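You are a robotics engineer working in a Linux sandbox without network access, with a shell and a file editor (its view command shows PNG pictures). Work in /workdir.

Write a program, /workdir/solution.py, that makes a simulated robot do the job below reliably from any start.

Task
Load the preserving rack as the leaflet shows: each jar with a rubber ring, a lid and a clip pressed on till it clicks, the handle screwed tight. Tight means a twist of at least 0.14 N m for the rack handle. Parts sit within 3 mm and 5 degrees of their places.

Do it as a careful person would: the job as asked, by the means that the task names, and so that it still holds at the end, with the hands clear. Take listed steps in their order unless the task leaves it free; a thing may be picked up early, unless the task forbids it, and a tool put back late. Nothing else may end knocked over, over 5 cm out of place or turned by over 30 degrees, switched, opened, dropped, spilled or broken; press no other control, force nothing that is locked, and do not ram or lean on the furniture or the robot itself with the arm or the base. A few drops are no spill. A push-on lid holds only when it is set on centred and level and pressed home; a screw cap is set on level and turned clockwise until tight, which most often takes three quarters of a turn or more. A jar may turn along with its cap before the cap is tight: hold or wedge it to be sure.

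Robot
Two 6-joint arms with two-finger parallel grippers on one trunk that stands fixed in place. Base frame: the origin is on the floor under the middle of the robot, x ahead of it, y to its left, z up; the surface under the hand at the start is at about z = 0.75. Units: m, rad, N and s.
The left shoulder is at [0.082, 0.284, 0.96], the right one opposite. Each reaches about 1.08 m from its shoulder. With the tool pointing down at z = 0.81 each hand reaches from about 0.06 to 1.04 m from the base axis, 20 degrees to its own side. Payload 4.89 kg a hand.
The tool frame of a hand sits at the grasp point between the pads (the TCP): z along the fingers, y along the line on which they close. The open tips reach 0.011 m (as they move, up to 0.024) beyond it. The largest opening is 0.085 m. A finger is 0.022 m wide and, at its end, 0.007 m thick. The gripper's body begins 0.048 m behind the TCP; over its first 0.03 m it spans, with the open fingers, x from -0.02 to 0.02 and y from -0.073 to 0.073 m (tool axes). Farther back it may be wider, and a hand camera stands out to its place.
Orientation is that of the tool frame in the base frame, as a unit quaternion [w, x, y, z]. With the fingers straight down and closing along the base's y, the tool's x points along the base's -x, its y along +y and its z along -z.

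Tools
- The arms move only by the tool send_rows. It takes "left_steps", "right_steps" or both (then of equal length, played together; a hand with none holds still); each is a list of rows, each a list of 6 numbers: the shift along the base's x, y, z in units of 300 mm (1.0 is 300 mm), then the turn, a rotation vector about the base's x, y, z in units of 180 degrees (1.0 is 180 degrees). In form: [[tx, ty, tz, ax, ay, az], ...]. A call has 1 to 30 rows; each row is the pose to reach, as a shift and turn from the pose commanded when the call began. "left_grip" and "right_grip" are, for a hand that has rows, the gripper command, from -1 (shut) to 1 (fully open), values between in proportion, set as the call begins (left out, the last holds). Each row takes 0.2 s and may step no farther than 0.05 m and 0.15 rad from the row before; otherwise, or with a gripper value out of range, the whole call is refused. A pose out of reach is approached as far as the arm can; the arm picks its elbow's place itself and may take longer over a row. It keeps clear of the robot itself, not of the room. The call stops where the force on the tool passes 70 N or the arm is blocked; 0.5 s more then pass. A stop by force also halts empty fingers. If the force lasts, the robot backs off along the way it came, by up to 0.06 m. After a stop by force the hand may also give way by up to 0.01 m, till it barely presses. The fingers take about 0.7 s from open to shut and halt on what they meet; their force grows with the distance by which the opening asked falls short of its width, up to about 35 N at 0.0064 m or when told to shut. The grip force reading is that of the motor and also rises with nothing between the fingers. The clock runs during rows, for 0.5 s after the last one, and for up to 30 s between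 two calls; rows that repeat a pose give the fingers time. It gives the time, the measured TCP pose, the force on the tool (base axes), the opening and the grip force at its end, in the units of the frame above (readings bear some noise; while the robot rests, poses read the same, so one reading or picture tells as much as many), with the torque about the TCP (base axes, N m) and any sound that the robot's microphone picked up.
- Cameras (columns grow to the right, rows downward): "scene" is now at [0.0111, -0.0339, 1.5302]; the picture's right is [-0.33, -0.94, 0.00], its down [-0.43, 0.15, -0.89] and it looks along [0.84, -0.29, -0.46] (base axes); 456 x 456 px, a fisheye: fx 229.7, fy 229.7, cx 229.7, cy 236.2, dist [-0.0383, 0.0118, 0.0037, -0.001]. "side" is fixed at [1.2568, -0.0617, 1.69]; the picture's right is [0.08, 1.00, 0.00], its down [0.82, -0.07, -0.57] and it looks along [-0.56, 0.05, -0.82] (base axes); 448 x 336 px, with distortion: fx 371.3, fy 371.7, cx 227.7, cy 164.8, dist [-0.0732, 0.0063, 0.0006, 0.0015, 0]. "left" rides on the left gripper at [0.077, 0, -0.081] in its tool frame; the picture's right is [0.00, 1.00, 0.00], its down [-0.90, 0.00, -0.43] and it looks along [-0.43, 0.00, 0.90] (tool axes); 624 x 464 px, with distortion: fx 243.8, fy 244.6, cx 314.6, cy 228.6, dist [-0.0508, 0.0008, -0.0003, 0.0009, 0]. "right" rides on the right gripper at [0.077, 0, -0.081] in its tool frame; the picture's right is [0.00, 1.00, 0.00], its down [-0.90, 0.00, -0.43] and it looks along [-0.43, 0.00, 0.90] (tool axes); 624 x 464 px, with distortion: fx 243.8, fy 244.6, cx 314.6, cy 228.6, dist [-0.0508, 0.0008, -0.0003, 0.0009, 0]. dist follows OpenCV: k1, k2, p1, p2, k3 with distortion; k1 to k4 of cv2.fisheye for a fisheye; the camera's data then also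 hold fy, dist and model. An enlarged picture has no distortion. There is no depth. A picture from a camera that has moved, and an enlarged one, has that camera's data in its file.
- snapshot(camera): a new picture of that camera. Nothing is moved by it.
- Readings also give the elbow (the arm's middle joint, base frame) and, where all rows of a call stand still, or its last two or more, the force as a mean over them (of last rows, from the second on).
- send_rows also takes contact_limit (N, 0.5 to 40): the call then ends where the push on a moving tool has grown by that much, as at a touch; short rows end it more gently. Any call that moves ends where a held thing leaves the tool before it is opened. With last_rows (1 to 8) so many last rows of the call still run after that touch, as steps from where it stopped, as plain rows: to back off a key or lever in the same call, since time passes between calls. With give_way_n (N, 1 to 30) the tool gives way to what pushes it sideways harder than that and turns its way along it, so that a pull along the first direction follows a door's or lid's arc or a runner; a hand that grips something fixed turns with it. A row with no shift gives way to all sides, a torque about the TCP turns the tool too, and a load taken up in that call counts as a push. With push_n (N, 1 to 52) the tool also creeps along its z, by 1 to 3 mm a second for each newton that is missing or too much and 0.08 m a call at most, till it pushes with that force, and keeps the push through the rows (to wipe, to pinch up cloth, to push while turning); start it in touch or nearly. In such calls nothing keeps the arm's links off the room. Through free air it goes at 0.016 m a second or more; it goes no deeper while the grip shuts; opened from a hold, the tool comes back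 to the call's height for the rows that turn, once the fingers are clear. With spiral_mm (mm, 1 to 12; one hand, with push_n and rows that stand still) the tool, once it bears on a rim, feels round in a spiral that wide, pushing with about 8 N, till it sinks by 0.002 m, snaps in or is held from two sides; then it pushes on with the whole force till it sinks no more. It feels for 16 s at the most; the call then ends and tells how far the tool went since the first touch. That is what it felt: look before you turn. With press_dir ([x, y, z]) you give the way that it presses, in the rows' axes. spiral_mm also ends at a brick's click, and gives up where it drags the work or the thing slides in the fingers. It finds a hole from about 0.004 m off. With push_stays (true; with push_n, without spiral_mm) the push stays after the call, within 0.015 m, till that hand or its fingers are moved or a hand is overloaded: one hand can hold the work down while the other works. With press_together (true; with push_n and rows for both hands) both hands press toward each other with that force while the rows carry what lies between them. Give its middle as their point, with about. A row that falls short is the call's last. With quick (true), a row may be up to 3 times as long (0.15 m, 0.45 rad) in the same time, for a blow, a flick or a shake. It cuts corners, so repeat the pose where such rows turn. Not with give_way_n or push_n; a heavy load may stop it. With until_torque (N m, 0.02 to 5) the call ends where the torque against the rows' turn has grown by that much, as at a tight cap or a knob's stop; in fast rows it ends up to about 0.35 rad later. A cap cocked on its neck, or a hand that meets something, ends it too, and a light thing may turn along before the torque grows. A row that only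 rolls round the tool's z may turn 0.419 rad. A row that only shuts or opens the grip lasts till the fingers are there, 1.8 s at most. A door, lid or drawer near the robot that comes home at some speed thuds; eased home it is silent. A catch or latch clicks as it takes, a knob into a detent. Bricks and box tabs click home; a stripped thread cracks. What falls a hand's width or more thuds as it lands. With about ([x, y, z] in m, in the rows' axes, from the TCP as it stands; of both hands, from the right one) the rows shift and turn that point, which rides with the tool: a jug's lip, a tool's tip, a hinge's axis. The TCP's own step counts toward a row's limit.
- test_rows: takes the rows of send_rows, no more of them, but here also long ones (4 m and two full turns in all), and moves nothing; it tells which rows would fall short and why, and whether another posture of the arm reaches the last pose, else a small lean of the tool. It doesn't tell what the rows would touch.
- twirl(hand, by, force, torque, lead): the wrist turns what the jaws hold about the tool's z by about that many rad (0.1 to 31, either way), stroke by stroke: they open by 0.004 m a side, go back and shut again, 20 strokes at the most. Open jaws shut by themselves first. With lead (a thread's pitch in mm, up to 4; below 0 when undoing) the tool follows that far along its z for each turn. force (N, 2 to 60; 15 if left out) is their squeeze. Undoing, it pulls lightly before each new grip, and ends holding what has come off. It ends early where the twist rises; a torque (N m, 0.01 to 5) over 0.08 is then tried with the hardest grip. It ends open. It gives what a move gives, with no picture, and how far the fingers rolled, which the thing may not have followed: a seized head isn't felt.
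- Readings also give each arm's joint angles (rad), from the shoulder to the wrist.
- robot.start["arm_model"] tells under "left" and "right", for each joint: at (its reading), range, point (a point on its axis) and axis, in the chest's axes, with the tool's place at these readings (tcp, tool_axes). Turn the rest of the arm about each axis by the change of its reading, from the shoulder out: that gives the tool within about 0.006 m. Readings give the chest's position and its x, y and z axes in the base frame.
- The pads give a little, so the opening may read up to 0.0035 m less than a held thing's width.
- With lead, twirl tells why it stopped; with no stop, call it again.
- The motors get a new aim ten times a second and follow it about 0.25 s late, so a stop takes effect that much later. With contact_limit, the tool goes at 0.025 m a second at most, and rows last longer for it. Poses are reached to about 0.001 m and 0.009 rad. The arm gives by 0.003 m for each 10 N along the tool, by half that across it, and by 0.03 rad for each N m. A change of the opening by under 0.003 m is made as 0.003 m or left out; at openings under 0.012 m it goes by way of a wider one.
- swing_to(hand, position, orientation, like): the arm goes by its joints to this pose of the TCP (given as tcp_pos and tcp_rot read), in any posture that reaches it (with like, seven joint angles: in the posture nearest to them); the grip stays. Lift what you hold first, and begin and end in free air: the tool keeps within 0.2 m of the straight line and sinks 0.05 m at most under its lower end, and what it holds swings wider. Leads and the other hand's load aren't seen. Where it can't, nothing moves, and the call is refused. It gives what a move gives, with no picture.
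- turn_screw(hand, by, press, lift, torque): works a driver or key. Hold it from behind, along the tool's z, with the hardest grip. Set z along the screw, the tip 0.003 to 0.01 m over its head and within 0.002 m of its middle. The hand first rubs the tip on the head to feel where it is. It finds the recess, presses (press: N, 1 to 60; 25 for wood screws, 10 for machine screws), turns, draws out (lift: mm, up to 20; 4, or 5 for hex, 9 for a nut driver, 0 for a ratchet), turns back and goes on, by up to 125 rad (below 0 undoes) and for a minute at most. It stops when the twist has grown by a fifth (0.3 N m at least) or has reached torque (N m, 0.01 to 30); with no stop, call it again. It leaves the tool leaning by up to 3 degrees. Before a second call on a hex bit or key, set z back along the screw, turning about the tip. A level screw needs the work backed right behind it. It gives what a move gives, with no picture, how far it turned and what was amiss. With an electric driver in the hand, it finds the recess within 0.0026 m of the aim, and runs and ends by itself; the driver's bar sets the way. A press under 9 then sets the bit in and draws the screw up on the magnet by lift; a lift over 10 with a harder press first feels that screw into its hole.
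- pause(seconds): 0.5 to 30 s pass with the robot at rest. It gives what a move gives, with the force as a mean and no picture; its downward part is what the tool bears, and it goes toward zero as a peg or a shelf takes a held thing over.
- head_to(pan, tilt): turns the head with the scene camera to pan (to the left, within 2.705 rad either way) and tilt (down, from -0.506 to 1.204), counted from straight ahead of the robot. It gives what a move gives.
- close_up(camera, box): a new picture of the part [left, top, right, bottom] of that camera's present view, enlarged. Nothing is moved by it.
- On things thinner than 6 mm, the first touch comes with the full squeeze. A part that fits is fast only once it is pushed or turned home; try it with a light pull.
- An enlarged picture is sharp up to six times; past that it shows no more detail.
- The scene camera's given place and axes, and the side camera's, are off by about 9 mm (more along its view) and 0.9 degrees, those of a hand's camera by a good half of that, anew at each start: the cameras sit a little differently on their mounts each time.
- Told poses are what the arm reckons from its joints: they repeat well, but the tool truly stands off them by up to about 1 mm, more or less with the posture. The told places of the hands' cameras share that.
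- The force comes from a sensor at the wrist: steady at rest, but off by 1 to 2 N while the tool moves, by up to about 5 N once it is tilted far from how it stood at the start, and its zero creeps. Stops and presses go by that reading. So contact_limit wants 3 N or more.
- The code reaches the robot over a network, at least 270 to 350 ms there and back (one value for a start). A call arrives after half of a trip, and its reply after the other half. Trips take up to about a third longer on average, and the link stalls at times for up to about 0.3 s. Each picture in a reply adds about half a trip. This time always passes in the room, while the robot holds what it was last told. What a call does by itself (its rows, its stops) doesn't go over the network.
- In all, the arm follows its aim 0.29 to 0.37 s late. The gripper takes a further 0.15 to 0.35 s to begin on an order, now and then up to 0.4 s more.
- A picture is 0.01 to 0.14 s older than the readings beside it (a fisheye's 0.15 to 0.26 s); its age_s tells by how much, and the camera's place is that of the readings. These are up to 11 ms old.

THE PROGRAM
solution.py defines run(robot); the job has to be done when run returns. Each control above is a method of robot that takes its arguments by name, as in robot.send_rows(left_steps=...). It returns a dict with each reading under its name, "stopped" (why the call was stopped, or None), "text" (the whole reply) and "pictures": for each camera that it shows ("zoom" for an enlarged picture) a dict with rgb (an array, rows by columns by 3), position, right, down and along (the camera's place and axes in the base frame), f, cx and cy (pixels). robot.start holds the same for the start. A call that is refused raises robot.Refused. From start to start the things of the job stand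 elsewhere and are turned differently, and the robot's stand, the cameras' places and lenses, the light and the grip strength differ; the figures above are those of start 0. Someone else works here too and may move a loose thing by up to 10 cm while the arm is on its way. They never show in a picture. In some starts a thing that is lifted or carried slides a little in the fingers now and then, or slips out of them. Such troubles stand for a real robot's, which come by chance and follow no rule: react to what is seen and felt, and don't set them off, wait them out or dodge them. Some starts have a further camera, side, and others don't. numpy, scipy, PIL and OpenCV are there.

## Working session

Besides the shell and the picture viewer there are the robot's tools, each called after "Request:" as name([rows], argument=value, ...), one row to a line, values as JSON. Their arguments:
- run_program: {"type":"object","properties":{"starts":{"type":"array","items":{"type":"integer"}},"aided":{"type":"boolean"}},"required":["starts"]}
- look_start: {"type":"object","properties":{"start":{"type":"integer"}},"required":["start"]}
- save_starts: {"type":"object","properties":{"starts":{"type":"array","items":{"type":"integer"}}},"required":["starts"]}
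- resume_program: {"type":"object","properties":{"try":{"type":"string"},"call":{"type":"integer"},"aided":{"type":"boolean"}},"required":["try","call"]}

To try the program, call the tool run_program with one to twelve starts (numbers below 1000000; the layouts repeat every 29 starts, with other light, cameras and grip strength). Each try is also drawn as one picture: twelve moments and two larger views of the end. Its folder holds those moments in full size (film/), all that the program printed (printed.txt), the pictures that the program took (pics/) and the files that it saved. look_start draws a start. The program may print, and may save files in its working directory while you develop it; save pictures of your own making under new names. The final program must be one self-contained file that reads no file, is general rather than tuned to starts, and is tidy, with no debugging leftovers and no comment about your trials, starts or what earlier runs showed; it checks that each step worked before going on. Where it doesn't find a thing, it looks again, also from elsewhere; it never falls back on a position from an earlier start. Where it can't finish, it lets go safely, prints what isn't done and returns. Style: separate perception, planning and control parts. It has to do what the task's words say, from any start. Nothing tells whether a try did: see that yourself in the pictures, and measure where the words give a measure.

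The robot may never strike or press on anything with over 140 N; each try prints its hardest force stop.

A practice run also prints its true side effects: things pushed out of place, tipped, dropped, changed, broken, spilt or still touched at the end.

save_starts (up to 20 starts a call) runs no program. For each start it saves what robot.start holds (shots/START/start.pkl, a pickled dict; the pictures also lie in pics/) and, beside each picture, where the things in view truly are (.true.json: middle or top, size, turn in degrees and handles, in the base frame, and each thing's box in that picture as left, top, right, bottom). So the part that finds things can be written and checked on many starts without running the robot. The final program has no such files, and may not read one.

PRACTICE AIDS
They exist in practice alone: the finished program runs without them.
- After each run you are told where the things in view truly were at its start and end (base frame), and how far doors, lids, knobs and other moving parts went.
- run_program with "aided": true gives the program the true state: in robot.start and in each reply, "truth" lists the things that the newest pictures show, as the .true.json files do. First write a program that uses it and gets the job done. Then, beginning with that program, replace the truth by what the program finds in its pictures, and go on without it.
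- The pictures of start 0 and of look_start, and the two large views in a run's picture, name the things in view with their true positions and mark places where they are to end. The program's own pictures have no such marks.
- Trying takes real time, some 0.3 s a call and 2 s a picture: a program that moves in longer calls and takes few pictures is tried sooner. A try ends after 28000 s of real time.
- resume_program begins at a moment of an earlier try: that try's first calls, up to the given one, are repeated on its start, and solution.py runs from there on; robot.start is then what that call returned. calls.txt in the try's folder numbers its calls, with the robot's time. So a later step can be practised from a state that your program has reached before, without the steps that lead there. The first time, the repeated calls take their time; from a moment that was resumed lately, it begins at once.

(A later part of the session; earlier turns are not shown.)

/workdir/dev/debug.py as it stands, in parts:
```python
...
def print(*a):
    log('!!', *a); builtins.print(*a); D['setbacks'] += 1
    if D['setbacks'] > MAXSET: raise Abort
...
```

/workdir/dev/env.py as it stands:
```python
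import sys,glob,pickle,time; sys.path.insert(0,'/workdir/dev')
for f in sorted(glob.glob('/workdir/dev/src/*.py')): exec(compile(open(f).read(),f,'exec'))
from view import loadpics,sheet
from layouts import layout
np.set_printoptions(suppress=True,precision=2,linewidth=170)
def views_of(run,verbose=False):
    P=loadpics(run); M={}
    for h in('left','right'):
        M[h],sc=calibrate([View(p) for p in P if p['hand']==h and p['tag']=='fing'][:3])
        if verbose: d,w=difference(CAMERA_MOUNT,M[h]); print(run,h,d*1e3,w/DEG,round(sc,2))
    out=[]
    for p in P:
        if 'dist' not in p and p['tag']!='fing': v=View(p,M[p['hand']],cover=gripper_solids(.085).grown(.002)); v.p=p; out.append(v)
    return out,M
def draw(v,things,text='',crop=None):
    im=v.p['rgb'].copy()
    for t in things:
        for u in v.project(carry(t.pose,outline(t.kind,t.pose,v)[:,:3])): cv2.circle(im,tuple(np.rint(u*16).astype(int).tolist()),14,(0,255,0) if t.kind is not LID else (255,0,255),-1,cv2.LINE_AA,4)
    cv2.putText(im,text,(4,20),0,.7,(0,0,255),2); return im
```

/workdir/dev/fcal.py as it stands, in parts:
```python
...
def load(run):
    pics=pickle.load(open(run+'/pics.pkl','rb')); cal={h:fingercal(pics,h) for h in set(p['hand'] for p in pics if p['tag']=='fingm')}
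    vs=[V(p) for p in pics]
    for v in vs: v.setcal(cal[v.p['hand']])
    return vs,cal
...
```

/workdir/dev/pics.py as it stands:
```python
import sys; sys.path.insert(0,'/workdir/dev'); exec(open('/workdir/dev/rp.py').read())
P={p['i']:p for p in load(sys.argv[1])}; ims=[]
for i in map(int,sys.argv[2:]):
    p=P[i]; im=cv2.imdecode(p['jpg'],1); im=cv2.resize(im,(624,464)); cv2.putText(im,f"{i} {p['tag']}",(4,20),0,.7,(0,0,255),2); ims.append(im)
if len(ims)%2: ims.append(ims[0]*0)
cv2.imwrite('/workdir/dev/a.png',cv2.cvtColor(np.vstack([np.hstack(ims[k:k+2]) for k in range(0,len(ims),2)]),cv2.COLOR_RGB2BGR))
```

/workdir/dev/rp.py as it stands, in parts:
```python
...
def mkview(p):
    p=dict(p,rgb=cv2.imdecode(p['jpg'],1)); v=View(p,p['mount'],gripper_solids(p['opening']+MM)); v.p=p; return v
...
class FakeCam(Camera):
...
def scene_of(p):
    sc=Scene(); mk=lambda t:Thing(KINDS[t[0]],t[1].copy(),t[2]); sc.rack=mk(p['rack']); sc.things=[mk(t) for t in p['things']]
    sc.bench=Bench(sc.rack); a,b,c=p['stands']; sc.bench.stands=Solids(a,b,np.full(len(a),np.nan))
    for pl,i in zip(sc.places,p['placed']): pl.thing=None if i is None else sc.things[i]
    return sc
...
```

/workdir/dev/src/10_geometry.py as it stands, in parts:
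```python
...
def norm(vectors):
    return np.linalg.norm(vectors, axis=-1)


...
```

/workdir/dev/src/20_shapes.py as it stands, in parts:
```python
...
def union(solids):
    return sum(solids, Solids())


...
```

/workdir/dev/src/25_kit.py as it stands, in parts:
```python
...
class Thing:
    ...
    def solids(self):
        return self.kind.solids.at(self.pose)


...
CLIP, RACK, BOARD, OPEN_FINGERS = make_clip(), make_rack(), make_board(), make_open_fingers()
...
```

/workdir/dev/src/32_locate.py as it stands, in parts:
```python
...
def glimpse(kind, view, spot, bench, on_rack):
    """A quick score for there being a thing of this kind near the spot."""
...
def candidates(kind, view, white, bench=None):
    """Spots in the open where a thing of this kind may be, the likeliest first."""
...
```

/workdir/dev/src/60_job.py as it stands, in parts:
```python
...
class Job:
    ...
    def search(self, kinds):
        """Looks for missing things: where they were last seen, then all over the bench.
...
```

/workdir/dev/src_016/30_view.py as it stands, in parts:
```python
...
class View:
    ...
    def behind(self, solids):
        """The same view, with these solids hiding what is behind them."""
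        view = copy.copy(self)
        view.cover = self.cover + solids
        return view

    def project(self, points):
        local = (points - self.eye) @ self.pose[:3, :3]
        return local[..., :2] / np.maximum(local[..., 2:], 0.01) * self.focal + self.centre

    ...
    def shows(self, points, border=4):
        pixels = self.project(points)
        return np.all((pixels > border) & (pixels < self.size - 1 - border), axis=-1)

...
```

```bash
cd /workdir/dev; python3 - <<'EOF'
import pickle, numpy as np, collections, re
np.set_printoptions(precision=2,suppress=True)
O=pickle.load(open('/workdir/runs/031_start0/tests.pkl','rb'))
c=collections.Counter(re.sub(r'[-\d.]+','#',o[3])[:260] for o in O)
for k,v in c.most_common(8): print(v,repr(k))
bad=[o for o in O if 'every row' not in o[3]]
print(len(bad))
for o in bad[:6]: print(o[0],o[1][-1],o[3][:400])
EOF
```

```text
797 'every row is in reach'
10 'right hand would fall short: row #, # (row #: joint # at its end (# is at the shoulder); short by # m and # rad; another posture of the arm reaches the last pose)'
10 'left hand would fall short: row #, #, #, # (row #: the arm would meet the other arm; short by # m and # rad; no clear posture reaches the last pose from here; it does with the tool turned by [#, #, #] rad about the base axes)'
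10 'right hand would fall short: row # (row #: joint # at its end (# is at the shoulder); short by # m and # rad; another posture of the arm reaches the last pose)'
7 'left hand would fall short: row #, # (row #: the arm would meet the other arm; short by # m and # rad; no clear posture reaches the last pose from here; it does with the tool turned by [#, #, #] rad about the base axes)'
7 'left hand would fall short: row #, #, # (row #: the arm would meet the other arm; short by # m and # rad; no clear posture reaches the last pose from here; it does with the tool turned by [#, #, #] rad about the base axes)'
6 'left hand would fall short: row # (row #: the arm would meet the other arm; short by # m and # rad; no clear posture reaches the last pose from here; it does with the tool turned by [#, #, #] rad about the base axes)'
6 'left hand would fall short: row #, #, #, #, #, #, #, # (row #: the arm would meet the other arm; short by # m and # rad; another posture of the arm reaches the last pose)'
103
left [-0.71  0.78  1.62 -0.75 -0.34 -1.03] left hand would fall short: row 15, 16, 17, 18, 19, 20 (row 15: the arm would meet the other arm; short by 0.035 m and 0.052 rad; another posture of the arm reaches the last pose)
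right [ 0.51  1.15  1.09 -0.68  0.52 -2.63] right hand would fall short: row 19, 20 (row 19: joint 3 at its end (1 is at the shoulder); short by 0.011 m and 3.142 rad; another posture of the arm reaches the last pose)
left [-0.62  0.96  1.16 -0.35  0.91  2.06] left hand would fall short: row 17, 18, 19, 20 (row 17: the arm would meet the other arm; short by 0.018 m and 0.087 rad; no clear posture reaches the last pose from here; it does with the tool turned by [0.017, -0.209, -0.157] rad about the base axes)
right [ 0.87  1.22  0.56  0.33 -0.52  1.36] right hand would fall short: row 16, 17, 18, 19, 20 (row 16: the arm would meet the other arm; short by 0.013 m and 0.017 rad; another posture of the arm reaches the last pose)
left [-0.72  0.66  1.61  0.66  0.6  -1.55] left hand would fall short: row 15, 16, 17, 18, 19, 20 (row 15: the arm would meet the other arm; short by 0.02 m and 0.07 rad; another posture of the arm reaches the last pose)
right [ 0.83  1.19  0.47  0.31 -0.86  0.6 ] right hand would fall short: row 17, 18, 19, 20 (row 17: the arm would meet the other arm; short by 0.021 m and 0.052 rad; no clear posture reaches the last pose from here; it does with the tool turned by [0.192, -0.035, 0.175] rad about the base axes)
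```

```bash
cd /workdir/dev; python3 - <<'EOF'
import pickle, numpy as np, collections, re
np.set_printoptions(precision=2,suppress=True)
O=pickle.load(open('/workdir/runs/031_start0/tests.pkl','rb'))
bad=[o for o in O if 'every row' not in o[3] and 'other arm' not in o[3]]
for o in bad:
    m=re.search(r'\(row (\d+): ([^;]*); short by ([^;]*)',o[3]); i=int(m[1])
    print(o[0][0],i,o[1][i-1],m[2][:40],m[3])
EOF
```

```text
r 19 [ 0.5   1.11  1.12 -0.65  0.49 -2.48] joint 3 at its end (1 is at the shoulder 0.011 m and 3.142 rad
r 19 [ 0.74  1.22  0.35  0.71 -0.21 -2.41] joint 6 at its end (1 is at the shoulder 0.003 m and 0.855 rad
r 19 [ 0.89  0.88  1.5  -0.69 -0.39 -2.4 ] joint 6 at its end (1 is at the shoulder 0.004 m and 0.785 rad
r 19 [ 0.5   0.97  1.46 -0.81  0.23 -2.66] joint 6 at its end (1 is at the shoulder 0.003 m and 0.524 rad
r 19 [ 0.52  1.04  0.58  0.21  0.45 -2.72] joint 3 at its end (1 is at the shoulder 0.007 m and 2.042 rad
r 19 [ 0.82  1.51  0.46 -1.02 -0.22 -2.54] joint 3 at its end (1 is at the shoulder 0.028 m and 5.55 rad
r 19 [-0.65  0.63  1.65  0.76  0.37  2.47] joint 6 at its end (1 is at the shoulder 0.005 m and 0.75 rad
r 20 [ 0.64  0.91  1.18  0.49 -0.3  -2.57] joint 6 at its end (1 is at the shoulder 0.003 m and 0.646 rad
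r 17 [ 0.66  1.04  0.76  0.35 -0.84 -2.37] joint 3 at its end (1 is at the shoulder 0.015 m and 5.009 rad
l 20 [-0.24  0.73  1.39  0.09  1.03 -0.61] the arm would meet the robot's body 0.006 m and 0.035 rad
r 20 [-0.59  0.29  2.24  0.55  0.58  2.49] joint 6 at its end (1 is at the shoulder 0.002 m and 0.663 rad
r 20 [ 0.7   1.14  0.73  0.9  -0.41 -2.37] joint 6 at its end (1 is at the shoulder 0.003 m and 0.838 rad
r 20 [-0.3   1.24  0.6   0.61  0.72  2.75] joint 3 at its end (1 is at the shoulder 0.026 m and 5.637 rad
r 20 [ 0.55  1.04  1.11  0.15 -0.99  1.1 ] the arm would meet the robot's body 0.005 m and 0.017 rad
r 18 [-0.62  0.62  1.63  0.71  0.61  2.41] joint 6 at its end (1 is at the shoulder 0.004 m and 0.716 rad
r 19 [ 0.61  0.6   1.6  -0.46 -0.35 -2.67] joint 6 at its end (1 is at the shoulder 0.002 m and 0.524 rad
r 19 [ 0.64  0.79  2.03 -0.99  0.04 -2.54] joint 6 at its end (1 is at the shoulder 0.003 m and 0.646 rad
l 19 [ 0.43  0.26  1.75  0.45 -0.25 -2.73] joint 6 at its end (1 is at the shoulder 0.002 m and 0.524 rad
r 18 [-0.88  0.19  2.6  -0.2   0.59  2.38] joint 6 at its end (1 is at the shoulder 0.003 m and 0.681 rad
r 19 [ 0.69  0.82  1.27 -0.67 -0.25 -2.68] joint 6 at its end (1 is at the shoulder 0.003 m and 0.524 rad
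r 20 [-0.37  0.34  2.81 -0.78  0.2  -0.15] the arm would meet the robot's body 0.006 m and 0.017 rad
r 20 [ 0.82  0.52  2.09 -0.14 -0.78 -2.42] joint 6 at its end (1 is at the shoulder 0.003 m and 0.611 rad
r 20 [ 0.29  0.68  1.49 -0.02 -0.72 -2.87] joint 6 at its end (1 is at the shoulder 0.001 m and 0.279 rad
r 19 [-0.49  0.66  1.6   0.51  0.17  2.73] joint 6 at its end (1 is at the shoulder 0.003 m and 0.524 rad
r 20 [-0.32  0.31  1.88  0.46 -0.03  2.86] joint 6 at its end (1 is at the shoulder 0.002 m and 0.401 rad
r 20 [ 0.19  1.17  0.49  0.36 -0.58 -2.89] joint 3 at its end (1 is at the shoulder 0.017 m and 5.428 rad
l 19 [-0.72  0.67  2.02  0.42  1.01  2.18] the arm would meet the robot's body 0.011 m and 0.105 rad
r 20 [ 0.9   0.63  1.76 -0.39 -0.37 -2.38] joint 6 at its end (1 is at the shoulder 0.004 m and 0.768 rad
r 19 [ 0.53  0.95  0.98 -0.2   0.45 -2.73] joint 6 at its end (1 is at the shoulder 0.002 m and 0.436 rad
```

```bash
cd /workdir/runs/029_start107; n=$(grep -n "MOVE lid 1" log.txt | head -1 | cut -d: -f1); sed -n "$n,\$p" log.txt | sed 's/stopped in row.*as was asked.*/TOUCH/' | cut -c1-170 | head -90
```

```text
 611.2 MOVE lid 1 #218 wall1108 right grip 3 (805.9,-435.6,786.1) t7 y180 to place c-0.3
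 619.2   feel (805.9,-435.6,786.1) t7 y180 short 0.4 0.4N off [0.1 0.2]
 623.1   hold False 0.0
 627.5 !! lid 1: the fingers did not get hold of the lid
 633.8   watch p85 d[0. 0. 0.] r0.0
 639.5   again p86 True lid (795.7,-533.6,763.4) t22 s0.76 d[ 0.5 -1.1 -0.5] r3.9 err[ 0.7 -0.6 -1.6] tt19
 639.5 MOVE lid 1 #229 wall1146 right grip 3 (796.0,-541.0,779.4) t15 y106 to place c0.3
 647.3   feel (796.0,-541.0,779.4) t15 y106 short -0.4 0.7N off [-0.   0.7]
 651.2   hold True 54.1
 685.2   held p87 True s0.76 d[-1.2 -0.4  0.8] r3.9 err[ 0.3 -0.5 -0. ] tt3
 685.2   mark p88 True d[-0.3  0.1  0. ] r0.0 err[ 1.1 -0.5  0. ] tt0
 691.1     # 242 send_rows   [ 929.7 -133.2  867.6] F [-1.0, -0.7, 1.5] w 0.0541 TOUCH
 691.1   feel (929.7,-133.6,867.7) t3 y-164 short -0.1 1.4N off [-0.   0.4]
 697.2   seated p89 s0.86 d[-0.3 -0.1  0. ] t0.0 err[-0.2 -0.7  0.5] tt0
 701.5   again p90 False lid (805.1,-435.6,768.5) t0 s0.78 d[0. 0. 0.] r0.0 err[60.1 40.4  0.5] tt0
 701.5 !! lid 2: the lid is no longer where it was
 708.2   watch p91 d[0. 0. 0.] r0.0
 711.9   seated p93 s0.88 d[  0.9   0.5 -14.8] t2.3 err[  1.  -92.4 -14.3] tt0
 711.9 survey p93 cpu0 ((-1, 1), True) 
          lid (928.0,-226.4,836.7) t2 s0.88
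 711.9 SETTLE lid 2 #254 (928.0,-226.4,836.7) t2
 721.7   feel (926.1,-225.3,855.7) t8 y120 short 0.2 0.9N off [-0.1 -0.5]
 726.8   squeezed
 729.1   seated p94 s0.89 d[  0.9  -1.6 -14.5] t1.7 err[  1.  -94.6 -14. ] tt0
 729.1 !! lid 2: it does not sit well
 735.3   watch p95 d[0. 0. 0.] r0.0
 735.3 SETTLE lid 2 #264 (928.0,-228.6,837.0) t2
 744.0   feel (925.4,-227.9,855.7) t8 y-150 short -0.1 0.6N off [ 0.1 -0.4]
 749.0   squeezed
 751.4   seated p96 None
 751.4 !! lid 2: it is not to be seen in its place
 756.5   watch p97 d[0. 0. 0.] r0.0
 759.4   seated p99 s0.89 d[ -0.3  -0.1 -12.2] t4.2 err[ -0.2 -93.1 -11.7] tt0
 759.4 survey p99 cpu0 ((-1, 1), True) 
          lid (926.8,-227.1,839.3) t4 s0.89
 759.4 SETTLE lid 2 #277 (926.8,-227.1,839.3) t4
 772.0   feel (926.1,-228.6,855.7) t8 y60 short 0.0 1.3N off [0.2 0.3]
 777.1   squeezed
 779.6   seated p100 s0.88 d[  0.2   0.2 -12.4] t2.5 err[  0.3 -92.7 -11.9] tt0
 779.6 !! lid 2: it does not sit well
 788.8   watch p101 d[0. 0. 0.] r0.0
 788.8 SETTLE lid 2 #289 (927.3,-226.7,839.1) t3
 797.3   feel (927.1,-227.0,854.4) t0 y-165 short -0.0 1.2N off [0.2 1. ]
 802.2   squeezed
 804.6   seated p102 s0.89 d[  0.1   0.1 -13.1] t2.9 err[  0.2 -92.9 -12.6] tt0
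 804.6 !! lid 2: it does not sit well
 809.4   watch p103 d[0. 0. 0.] r0.0
 824.4   again p104 False lid (927.2,-226.9,838.4) t3 s0.89 d[0. 0. 0.] r0.0 err[  0.2 -92.9 -12.6] tt0
 824.4 !! lid 2: the lid is no longer where it was
 833.1   watch p105 d[0. 0. 0.] r0.0
 836.0   seated p107 s0.89 d[ -0.3  -0.2 -12.2] t4.7 err[ -0.2 -93.1 -11.7] tt0
 836.0   seated p108 s0.90 d[  1.   -0.7 -12.6] t3.9 err[-90.4  -1.5 -12.1] tt0
 836.0 survey p108 cpu0 ((-1, 1), True) 
          lid (836.6,-135.5,838.9) t4 s0.90
 836.0 SETTLE lid 3 #308 (836.6,-135.5,838.9) t4
 847.3   feel (835.5,-134.8,854.4) t0 y-90 short -0.2 0.5N off [-0.1 -0.8]
 852.5   squeezed
 855.0   seated p109 None
 855.0 !! lid 3: it is not to be seen in its place
 862.0   watch p110 d[0. 0. 0.] r0.0
 865.0   seated p112 s0.89 d[  1.7  -1.4 -16.2] t2.2 err[  1.8 -94.3 -15.7] tt0
 865.0   seated p113 s0.90 d[ -0.6  -0.3 -10.8] t4.1 err[-92.   -1.1 -10.3] tt0
 865.0 survey p113 cpu0 ((-1, 1), True) 
          lid (835.0,-135.1,840.7) t4 s0.90
 865.0 SETTLE lid 3 #322 (835.0,-135.1,840.7) t4
 874.2   feel (835.5,-134.8,854.4) t0 y180 short 0.5 0.5N off [0.2 0.1]
 879.0   squeezed
 881.5   seated p114 s0.88 d[  0.1  -0.3 -11.6] t2.1 err[-91.4  -1.1 -11.1] tt0
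 881.5 !! lid 3: it does not sit well
 886.3   watch p115 d[0. 0. 0.] r0.0
 886.3 SETTLE lid 3 #332 (835.6,-135.1,839.9) t2
 896.0   feel (836.5,-133.1,855.7) t8 y-120 short -0.2 1.0N off [0.5 0.2]
 900.9   squeezed
 903.4   seated p116 s0.89 d[  0.7  -0.1 -13.1] t3.4 err[-90.8  -0.9 -12.6] tt0
 903.4 !! lid 3: it does not sit well
 909.6   watch p117 d[0. 0. 0.] r0.0
 909.6 SETTLE lid 3 #342 (836.2,-134.9,838.4) t3
 919.1   feel (836.9,-136.2,855.7) t8 y135 short -0.6 1.0N off [-0.1  0.1]
 924.0   squeezed
 926.4   seated p118 s0.89 d[ -0.2   0.1 -10.8] t4.5 err[-91.6  -0.7 -10.3] tt0
 926.4 !! lid 3: it does not sit well
 932.1   watch p119 d[0. 0. 0.] r0.0
 949.5   again p120 False lid (835.4,-134.7,840.7) t5 s0.89 d[0. 0. 0.] r0.0 err[-91.6  -0.7 -10.3] tt0
 949.5 !! lid 3: the lid is no longer where it was
 960.6   watch p121 d[0. 0. 0.] r0.0
 963.5   seated p123 s0.89 d[  2.1  -1.7 -16.6] t2.2 err[  2.2 -94.7 -16.1] tt0
 963.5   seated p124 s0.90 d[ -0.5  -0.3 -10.9] t4.0 err[-92.   -1.1 -10.4] tt0
 963.5   seated p125 s0.89 d[  0.6  -1.8 -14.3] t2.1 err[-91.3 -94.9 -13.8] tt0
 963.5 survey p125 cpu0 ((-1, 1), True) 
          lid (835.7,-228.9,837.2) t2 s0.89
```

```bash
cd /workdir/dev; python3 pics.py 029_start107 89 93 94 92; cat rp.py
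```

```text
"replay of stored pictures"
exec(open('/workdir/dev/env.py').read())
from sv import judge
KINDS={k.name:k for k in(JAR,RING,LID,CLIP,HANDLE,RACK)}
def load(run):
    P=[]
    with open(f'/workdir/runs/{run}/pics.pkl','rb') as f:
        while True:
            try: P.append(pickle.load(f))
            except EOFError: return P
def mkview(p):
    p=dict(p,rgb=cv2.imdecode(p['jpg'],1)); v=View(p,p['mount'],gripper_solids(p['opening']+MM)); v.p=p; return v
class FakeArm: pass
class FakeCam(Camera):
    def __init__(s,ps):
        s.ps=ps; s.arm=FakeArm(); s.arm.pose=ps[0]['tcp']; s.arm.opening=ps[0]['opening']; s.mount=ps[0]['mount']; s.white=ps[0]['white']; s.views=[mkview(p) for p in ps]; s.n=0
    def view(s,l): return s.views[0]
    def look(s,point,radius):
        s.n+=1; V=s.views[1:] or s.views
        return min(V,key=lambda v:np.abs((v.project(point)-v.size/2)/v.size).max())
def scene_of(p):
    sc=Scene(); mk=lambda t:Thing(KINDS[t[0]],t[1].copy(),t[2]); sc.rack=mk(p['rack']); sc.things=[mk(t) for t in p['things']]
    sc.bench=Bench(sc.rack); a,b,c=p['stands']; sc.bench.stands=Solids(a,b,np.full(len(a),np.nan))
    for pl,i in zip(sc.places,p['placed']): pl.thing=None if i is None else sc.things[i]
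    return sc
def stations(P):
    G=[]
    for p in P:
        if p['tag']=='survey':
            if tuple(p['limits'])==Camera.OVERVIEW_BOX: G.append([])
            G[-1].append(p)
    return G
def resurvey(run,thorough=False):
    sc=Scene(); cams=[]
    for g in stations(load(run))[:3]:
        c=FakeCam(g); z=g[0]['subject']; z=z[1] if len(z)==3 else z; c.survey(sc,[JAR,HANDLE,RING,LID,CLIP],z,thorough); cams.append(c)
    print('looks',[c.n for c in cams])
    judge(int(run.split('start')[1]),[(t.kind.name,t.position*1e3,t.tilt/DEG,t.score) for t in sc.things]); return sc,cams
def hintsheet(c,kind):
    v=c.views[0]; im=(v.p['rgb']*.5+hint(kind,v,c.white)[...,None]*127).astype(np.uint8); return im
```

View /workdir/dev/a.png

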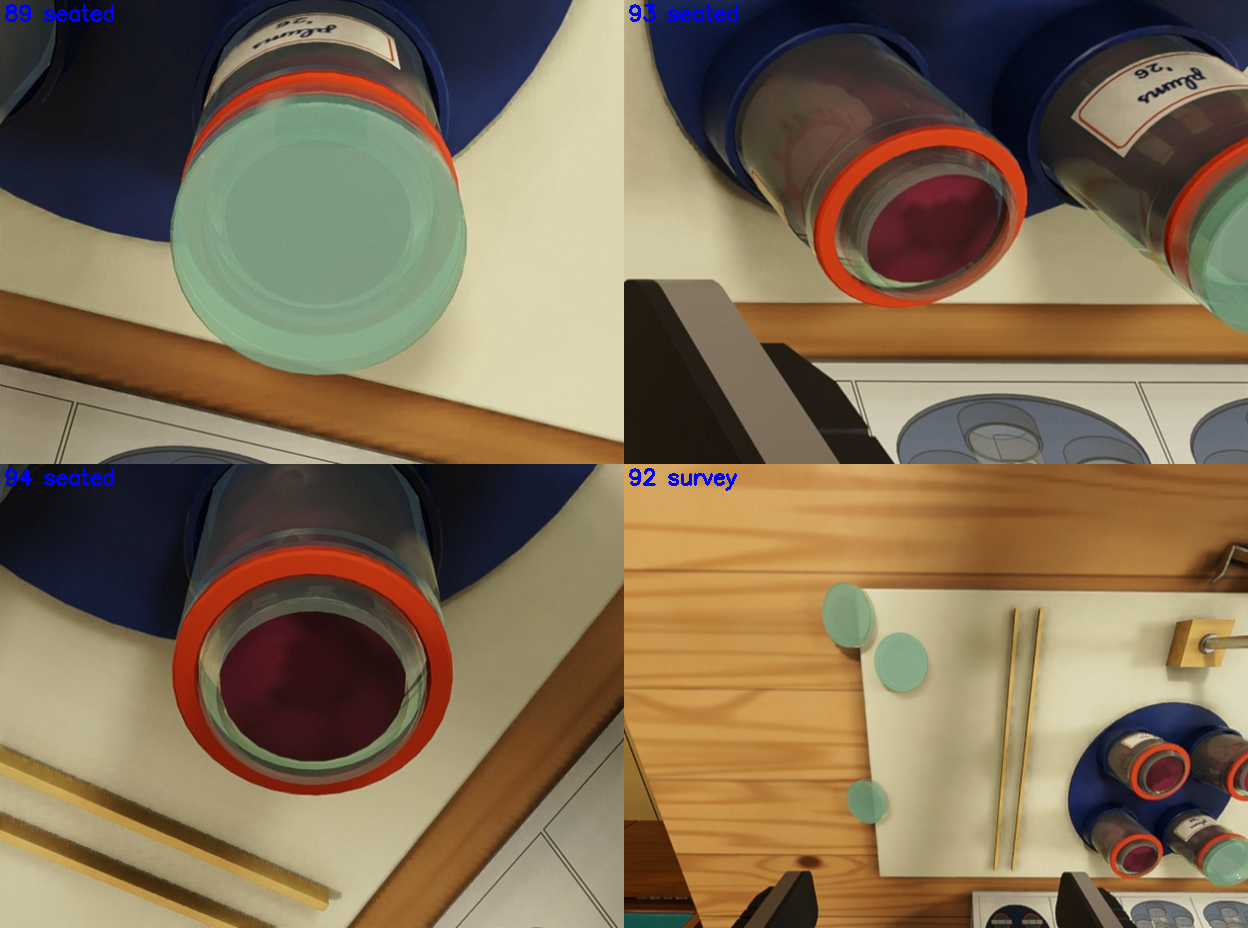

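```bash
cd /workdir/runs/029_start99; n=$(grep -n "slipped" log.txt | tail -1 | cut -d: -f1); sed -n "$((n-10)),\$p" log.txt | sed 's/stopped in row.*as was asked.*/TOUCH/' | cut -c1-170 | grep -v "    #" | head -100
```

```text
 991.5   feel (842.7,203.5,785.5) t30 y96 short 0.0 0.6N off [ 0.5 -0.4]
 995.0   hold True 62.4
1011.3   held p104 True s0.61 d[ 1.1  0.1 -0. ] r0.3 err[-0.1 -0.  -0.5] tt0
1016.2   feel (527.2,27.6,774.7) t60 y45 short -0.1 1.8N off [ 0.9 -0.5]
1032.8   again p105 True clip (540.4,40.0,770.4) t0 s0.46 d[-0.6  0.6 -0. ] r179.8 err[-0.6  0.   0.4] tt0
1032.8 MOVE clip 2 #377 wall1719 right grip 0 (540.4,40.0,803.1) t0 y-135 to place c0.0
1040.3   feel (540.4,40.0,803.1) t0 y-135 short 0.2 0.5N off [ 0.4 -0.3]
1043.3   hold True 22.0
1053.6 !! clip 2: the clip slipped out of the fingers
1061.6   watch p106 d[0. 0. 0.] r0.0
1065.3 survey p111 cpu36 ((-1, 1), True)
1107.6 survey p115 cpu37 ((-0.29, 0.08), True)
1150.0 survey p119 cpu10 ((-1.0, -0.25), True)
1169.9 survey p124 cpu7 ((0.04, 1.0), True)
1182.9   again p125 True clip (874.0,253.6,769.0) t90 s0.58 d[-0.5 -0.1  0. ] r0.2 err[-1.  -2.4  0. ] tt90
1182.9 MOVE clip 2 #412 wall1943 left grip 12 (852.8,231.9,790.0) t30 y-135 to aside(540.0,40.0,757.0) t90 c10.6
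1191.3   feel (852.8,231.9,790.0) t30 y-135 short -0.1 1.1N off [0.6 0.5]
1194.3   hold True 22.0
1206.8   held p126 True s0.58 d[-0.3 -1.8 -4.5] r1.0 err[-0.2 -1.4 -3.3] tt0
1211.7   feel (551.6,59.6,804.7) t60 y-119 short -3.1 1.3N off [0.8 0.2]
1227.5   again p127 True clip (541.0,42.4,770.4) t0 s0.40 d[0.4 1.9 3.2] r0.4 err[-1.   0.4  0.4] tt0
1227.5 MOVE clip 2 #430 wall1991 right grip 0 (541.0,42.4,803.1) t0 y-121 to place c0.1
1235.4   feel (541.0,42.4,803.1) t0 y-121 short 0.5 0.4N off [-0.3 -0.2]
1238.4   hold True 22.0
1267.1   held p128 True s0.40 d[-0.9  0.1  2.1] r4.1 err[-0.1  0.5  1.4] tt0
1267.1   mark p129 True d[-0.2 -0.1  0. ] r0.0 err[-0.7  0.3  0.5] tt0
1272.7   feel (879.0,-125.2,884.6) t4 y-179 short 3.0 1.3N off [-0.2 -0.1]
1290.9 survey p134 cpu36 ((-0.29, 0.08), True)
1332.2 survey p138 cpu7 ((-1.0, -0.25), True)
1349.5 survey p142 cpu10 ((0.04, 1.0), True)
1365.8   again p143 True clip (965.8,225.5,764.7) t88 s0.72 d[ 1.9  1.  -1.5] r4.7 err[-0.2 -0.5 -1.3] tt91
1369.8   again p144 True clip (965.3,225.9,764.5) t93 s0.74 d[-0.5  0.4 -0.2] r5.2 err[-0.7 -0.1 -1.5] tt91
1373.7   again p145 True clip (965.4,225.7,764.9) t89 s0.72 d[ 0.1 -0.1  0.3] r3.7 err[-0.6 -0.3 -1.1] tt91
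1373.7 MOVE clip 3 #473 wall2211 left grip 18 (979.9,218.6,785.3) t26 y-42 to aside(540.0,40.0,757.0) t90 c18.3
1382.6   feel (979.9,218.6,785.3) t26 y-42 short 0.2 1.7N off [ 0.2 -0.1]
1385.7   hold True 22.0
1404.3   held p146 True s0.72 d[ 1.2 -0.2 -3.4] r1.7 err[ 0.6 -0.9 -3.6] tt91
1409.5   feel (523.9,40.7,782.1) t21 y179 short -3.6 1.7N off [ 0.7 -0.1]
1419.7   again p147 True clip (537.7,40.1,757.0) t90 s0.64 d[-3.1  0.2  3.5] r179.8 err[-2.3  0.1  0. ] tt90
1419.7 MOVE clip 3 #488 wall2264 left grip 12 (507.3,40.3,778.0) t30 y180 to aside(540.0,40.0,757.0) t90 c10.6
1427.8   feel (507.3,40.3,778.0) t30 y180 short -0.5 1.5N off [-0.1 -0.7]
1430.7   hold True 22.0
1439.3   held p148 True s0.64 d[-0.5 -1.6 -4.6] r1.1 err[-0.4 -0.9 -3.9] tt1
1444.4   feel (556.0,55.9,805.1) t61 y-134 short -3.3 1.1N off [0.2 0.3]
1452.4   again p149 True clip (541.5,41.0,770.4) t0 s0.51 d[1.3 0.6 3.3] r0.4 err[-0.5 -1.   0.4] tt0
1452.4 MOVE clip 3 #502 wall2300 left grip 1 (541.5,41.0,803.1) t0 y-135 to place c0.0
1459.7   feel (541.5,41.0,803.1) t0 y-135 short -0.2 1.7N off [0.4 0.2]
1462.5   hold True 22.0
1477.3   held p150 True s0.51 d[ 0.5 -0.4 -0.5] r1.0 err[ 0.4 -0.9 -1.3] tt0
1477.3   mark p151 True d[ 0.2 -1.1  0. ] r0.0 err[-1.3 -0.3  0.5] tt0
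1482.9   feel (784.6,-34.6,886.5) t1 y-180 short -0.2 1.3N off [ 0.4 -0.3]
1504.4 survey p155 cpu33 ((-0.29, 0.08), True) 
          clip (665.0,-78.9,769.0) t90 s0.42
1547.5   again p156 False clip (665.0,-78.9,769.0) t90 s0.42 d[0. 0. 0.] r0.0 err[ 26.  102.1  -7. ] tt11
1547.5 !! clip 4: the clip is no longer where it was
1556.8   watch p157 d[0. 0. 0.] r0.0
1560.2 survey p161 cpu34 ((-1, 1), True)
1599.8 survey p165 cpu29 ((-0.29, 0.08), True)
1633.4 survey p168 cpu6 ((-1.0, -0.25), True) 
          clip (913.7,-449.2,771.6) t150 s0.39
1633.4 !! clip 4: the fingers can't get at a clip
1646.6   watch p169 d[0. 0. 0.] r0.0
1651.1 survey p174 cpu12 ((-1, 1), True)
1669.6 survey p178 cpu31 ((-0.29, 0.08), True)
1704.9 survey p182 cpu8 ((-1.0, -0.25), True)
1722.8 survey p186 cpu6 ((0.04, 1.0), True)
1722.8 !! clip 4: no clip is in sight
1735.9   watch p187 d[0. 0. 0.] r0.0
1747.3 survey p191 cpu34 ((-0.29, 0.08), True)
1786.5 survey p196 cpu7 ((-1.0, -0.25), True)
1804.1 survey p201 cpu7 ((0.04, 1.0), True)
1804.1 !! clip 4: no clip is in sight
1818.9   watch p202 d[0. 0. 0.] r0.0
1830.7 survey p205 cpu29 ((-0.29, 0.08), True) 
          clip (671.2,-64.6,782.4) t0 s0.40
1865.4   again p206 False clip (671.2,-64.6,782.4) t0 s0.40 d[0. 0. 0.] r0.0 err[ 32.2 116.4   6.4] tt11
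1865.4 !! clip 4: the clip is no longer where it was
1873.8   watch p207 d[0. 0. 0.] r0.0
1877.4 survey p212 cpu31 ((-1, 1), True)
1915.0 survey p216 cpu27 ((-0.29, 0.08), True)
1947.2 survey p220 cpu8 ((-1.0, -0.25), True)
1964.7 survey p224 cpu5 ((0.04, 1.0), True)
1964.7 !! clip 4: no clip is in sight
1976.9   watch p225 d[0. 0. 0.] r0.0
1988.1 survey p230 cpu34 ((-0.29, 0.08), True)
2027.8 survey p233 cpu7 ((-1.0, -0.25), True)
2043.9 survey p237 cpu7 ((0.04, 1.0), True)
2043.9 !! clip 4: no clip is in sight
2058.4   watch p238 d[0. 0. 0.] r0.0
2070.1 survey p240 cpu24 ((-0.29, 0.08), True) 
          clip (671.1,-64.5,782.4) t0 s0.38
2106.0   again p241 False clip (671.1,-64.5,782.4) t0 s0.38 d[0. 0. 0.] r0.0 err[ 32.1 116.5   6.4] tt11
2106.0 !! clip 4: the clip is no longer where it was
2114.5   watch p242 d[0. 0. 0.] r0.0
2118.1 survey p246 cpu35 ((-1, 1), True)
2158.7 survey p250 cpu27 ((-0.29, 0.08), True)
2190.2 survey p254 cpu7 ((-1.0, -0.25), True)
2207.6 survey p259 cpu5 ((0.04, 1.0), True)
2207.6 !! clip 4: no clip is in sight
2220.3   watch p260 d[0. 0. 0.] r0.0
```

```bash
cd /workdir/dev; python3 - <<'EOF'
exec(open('rp.py').read())
P=load('029_start99')
for p in P:
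    if 106<=p['i']<=156 and p['tag']=='survey':
        v=mkview(p); c=np.array([.639,-.181,.776]); 
        if v.shows(c): print(p['i'],p['limits'],v.project(c).round(),v.eye.round(2))
print([t for t in P[-1]['truth'] if 'clip' in t['name']])
EOF
python3 pics.py 029_start99 112 113 152 153
```

```text
107 [110, 0, 510, 300] [276. 275.] [ 0.56 -0.13  1.15]
111 [np.float64(262.8292339615963), np.float64(115.4963094892826), np.float64(389.2829420717096), np.float64(209.525989878854)] [106. 282.] [ 0.56 -0.13  1.15]
112 [110, 0, 510, 300] [263. 316.] [ 0.72 -0.02  1.23]
116 [110, 0, 510, 300] [239.  14.] [ 0.72 -0.34  1.23]
130 [110, 0, 510, 300] [342. 331.] [ 0.61 -0.    1.23]
134 [np.float64(279.3847252547287), np.float64(181.60818999299343), np.float64(383.3847252547287), np.float64(258.9415233263268)] [301. 187.] [ 0.61 -0.    1.23]
135 [110, 0, 510, 300] [349.  36.] [ 0.61 -0.32  1.23]
152 [110, 0, 510, 300] [214. 310.] [ 0.78 -0.04  1.2 ]
[{'name': 'spring clip', 'centre': [0.876, -0.033, 0.853], 'size': [0.064, 0.014, 0.041], 'yaw': -90.0, 'tilt': 0, 'foot_top_z': [0.832, 0.873]}, {'name': 'spring clip', 'centre': [0.639, -0.181, 0.776], 'size': [0.064, 0.014, 0.041], 'yaw': 127.0, 'tilt': 11, 'foot_top_z': [0.75, 0.802]}, {'name': 'spring clip', 'centre': [0.877, -0.125, 0.853], 'size': [0.064, 0.014, 0.041], 'yaw': -90.0, 'tilt': 0, 'foot_top_z': [0.832, 0.873]}, {'name': 'spring clip', 'centre': [0.785, -0.034, 0.853], 'size': [0.064, 0.014, 0.041], 'yaw': -89.0, 'tilt': 0, 'foot_top_z': [0.832, 0.873]}]
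```

View /workdir/dev/a.png

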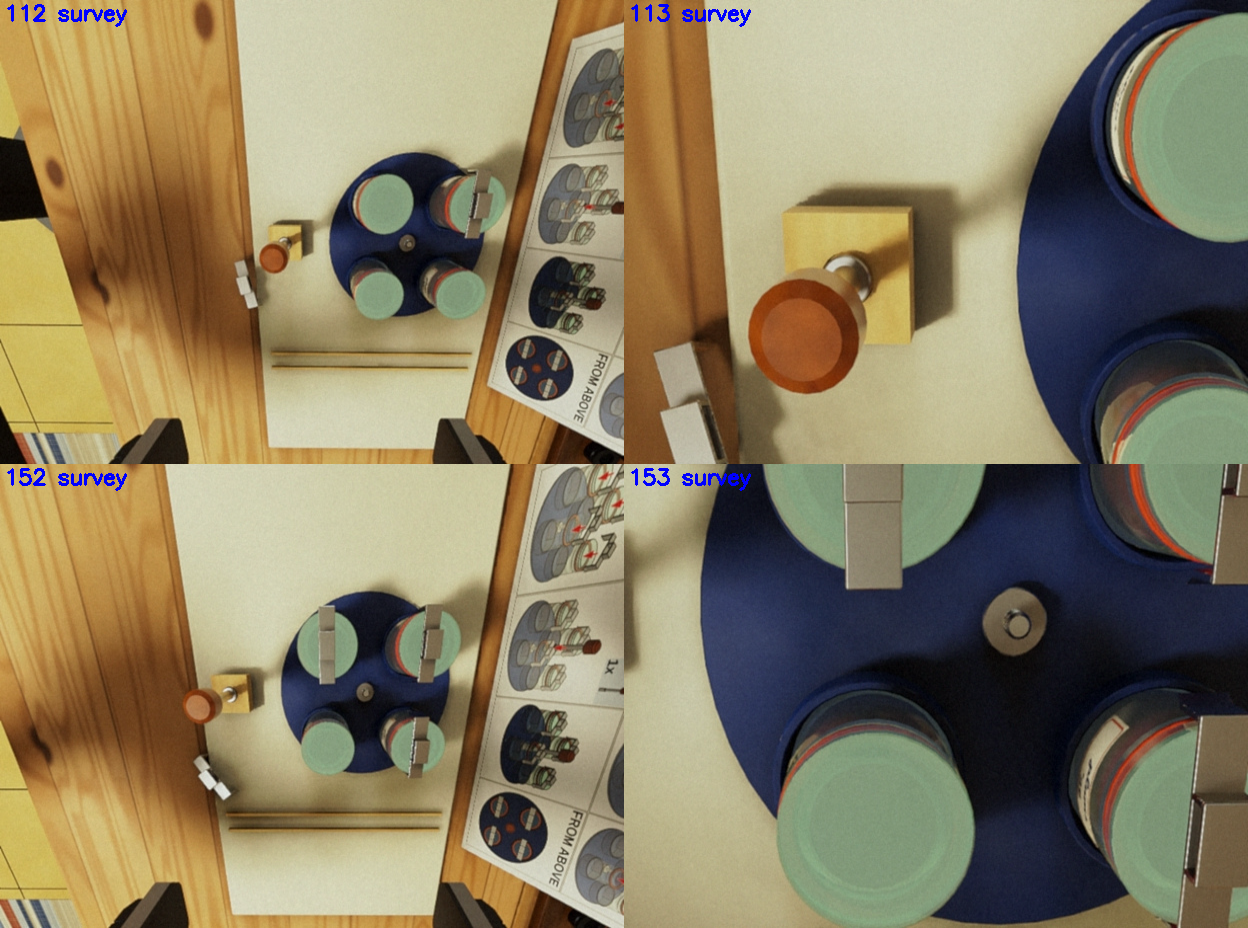

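```bash
cd /workdir/dev; export OMP_NUM_THREADS=1; python3 - <<'EOF'
exec(open('rp.py').read())
P=load('029_start99'); PI={p['i']:p for p in P}
last=None
for p in P:
    if p['i']>=106:
        c=[(t['centre'],t['yaw'],t['tilt']) for t in p['truth'] if 'clip' in t['name'] and t['centre'][0]<0.7 and t['centre'][1]<-0.05]
        if c and c!=last: print(p['i'],c); last=c
for i in (107,112,130,152,158):
    p=PI[i]; sc=scene_of(p); v=mkview(p); cam=FakeCam([p])
    c=[np.array(t['centre']) for t in p['truth'] if 'clip' in t['name'] and t['centre'][0]<0.7 and t['centre'][1]<-0.05]
    if not c: print(i,'none'); continue
    c=c[0]
    hidden=union(t.solids for t in sc.things if t.kind is CLIP)
    sp=candidates(CLIP,v.behind(hidden),cam.white,sc.bench)
    known=v.behind(sc.solids())
    print(i,c,len(sp),[(k,(s*1e3).round()[:2].tolist(),round(glimpse(CLIP,known,s,sc.bench,True),2)) for k,s in enumerate(sp) if norm((s-c)[:2])<0.05])
    print('   ',sorted([(round(glimpse(CLIP,known,s,sc.bench,True),2),(s*1e3).round()[:2].tolist()) for s in sp])[::-1][:8])
EOF
```

```text
106 [([0.622, -0.133, 0.776], 105.0, 11)]
128 [([0.639, -0.181, 0.776], 127.0, 11)]
107 [ 0.62 -0.13  0.78] 24 [(13, [627.0, -114.0], np.float64(0.3)), (16, [635.0, -149.0], np.float64(0.3))]
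    [(np.float64(0.34), [823.0, 266.0]), (np.float64(0.34), [750.0, -57.0]), (np.float64(0.33), [677.0, -81.0]), (np.float64(0.3), [635.0, -149.0]), (np.float64(0.3), [627.0, -114.0]), (np.float64(0.27), [797.0, -96.0]), (np.float64(0.22), [870.0, -162.0]), (np.float64(0.22), [849.0, -67.0])]
112 [ 0.62 -0.13  0.78] 24 [(6, [630.0, -108.0], np.float64(0.23)), (13, [627.0, -146.0], np.float64(0.15))]
    [(np.float64(0.41), [705.0, -67.0]), (np.float64(0.3), [674.0, -87.0]), (np.float64(0.29), [811.0, -102.0]), (np.float64(0.24), [922.0, -102.0]), (np.float64(0.24), [783.0, -72.0]), (np.float64(0.23), [630.0, -108.0]), (np.float64(0.22), [868.0, -57.0]), (np.float64(0.19), [885.0, -102.0])]
130 [ 0.64 -0.18  0.78] 24 [(12, [627.0, -170.0], np.float64(0.3)), (18, [645.0, -201.0], np.float64(0.31))]
    [(np.float64(0.42), [690.0, -91.0]), (np.float64(0.39), [876.0, -9.0]), (np.float64(0.39), [724.0, -60.0]), (np.float64(0.31), [645.0, -201.0]), (np.float64(0.3), [627.0, -170.0]), (np.float64(0.28), [824.0, -96.0]), (np.float64(0.21), [764.0, -50.0]), (np.float64(0.2), [754.0, -86.0])]
152 [ 0.64 -0.18  0.78] 24 [(4, [642.0, -217.0], np.float64(0.23)), (9, [627.0, -172.0], np.float64(0.22))]
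    [(np.float64(0.48), [809.0, -102.0]), (np.float64(0.39), [690.0, -74.0]), (np.float64(0.39), [654.0, -87.0]), (np.float64(0.31), [848.0, -103.0]), (np.float64(0.29), [868.0, -2.0]), (np.float64(0.28), [839.0, -25.0]), (np.float64(0.28), [626.0, -111.0]), (np.float64(0.24), [919.0, -89.0])]
158 [ 0.64 -0.18  0.78] 24 [(10, [629.0, -176.0], np.float64(0.4)), (17, [645.0, -208.0], np.float64(0.31))]
    [(np.float64(0.4), [629.0, -176.0]), (np.float64(0.31), [645.0, -208.0]), (np.float64(0.29), [743.0, -66.0]), (np.float64(0.28), [699.0, -75.0]), (np.float64(0.25), [792.0, -11.0]), (np.float64(0.24), [836.0, 273.0]), (np.float64(0.22), [934.0, -61.0]), (np.float64(0.22), [738.0, -105.0])]
```

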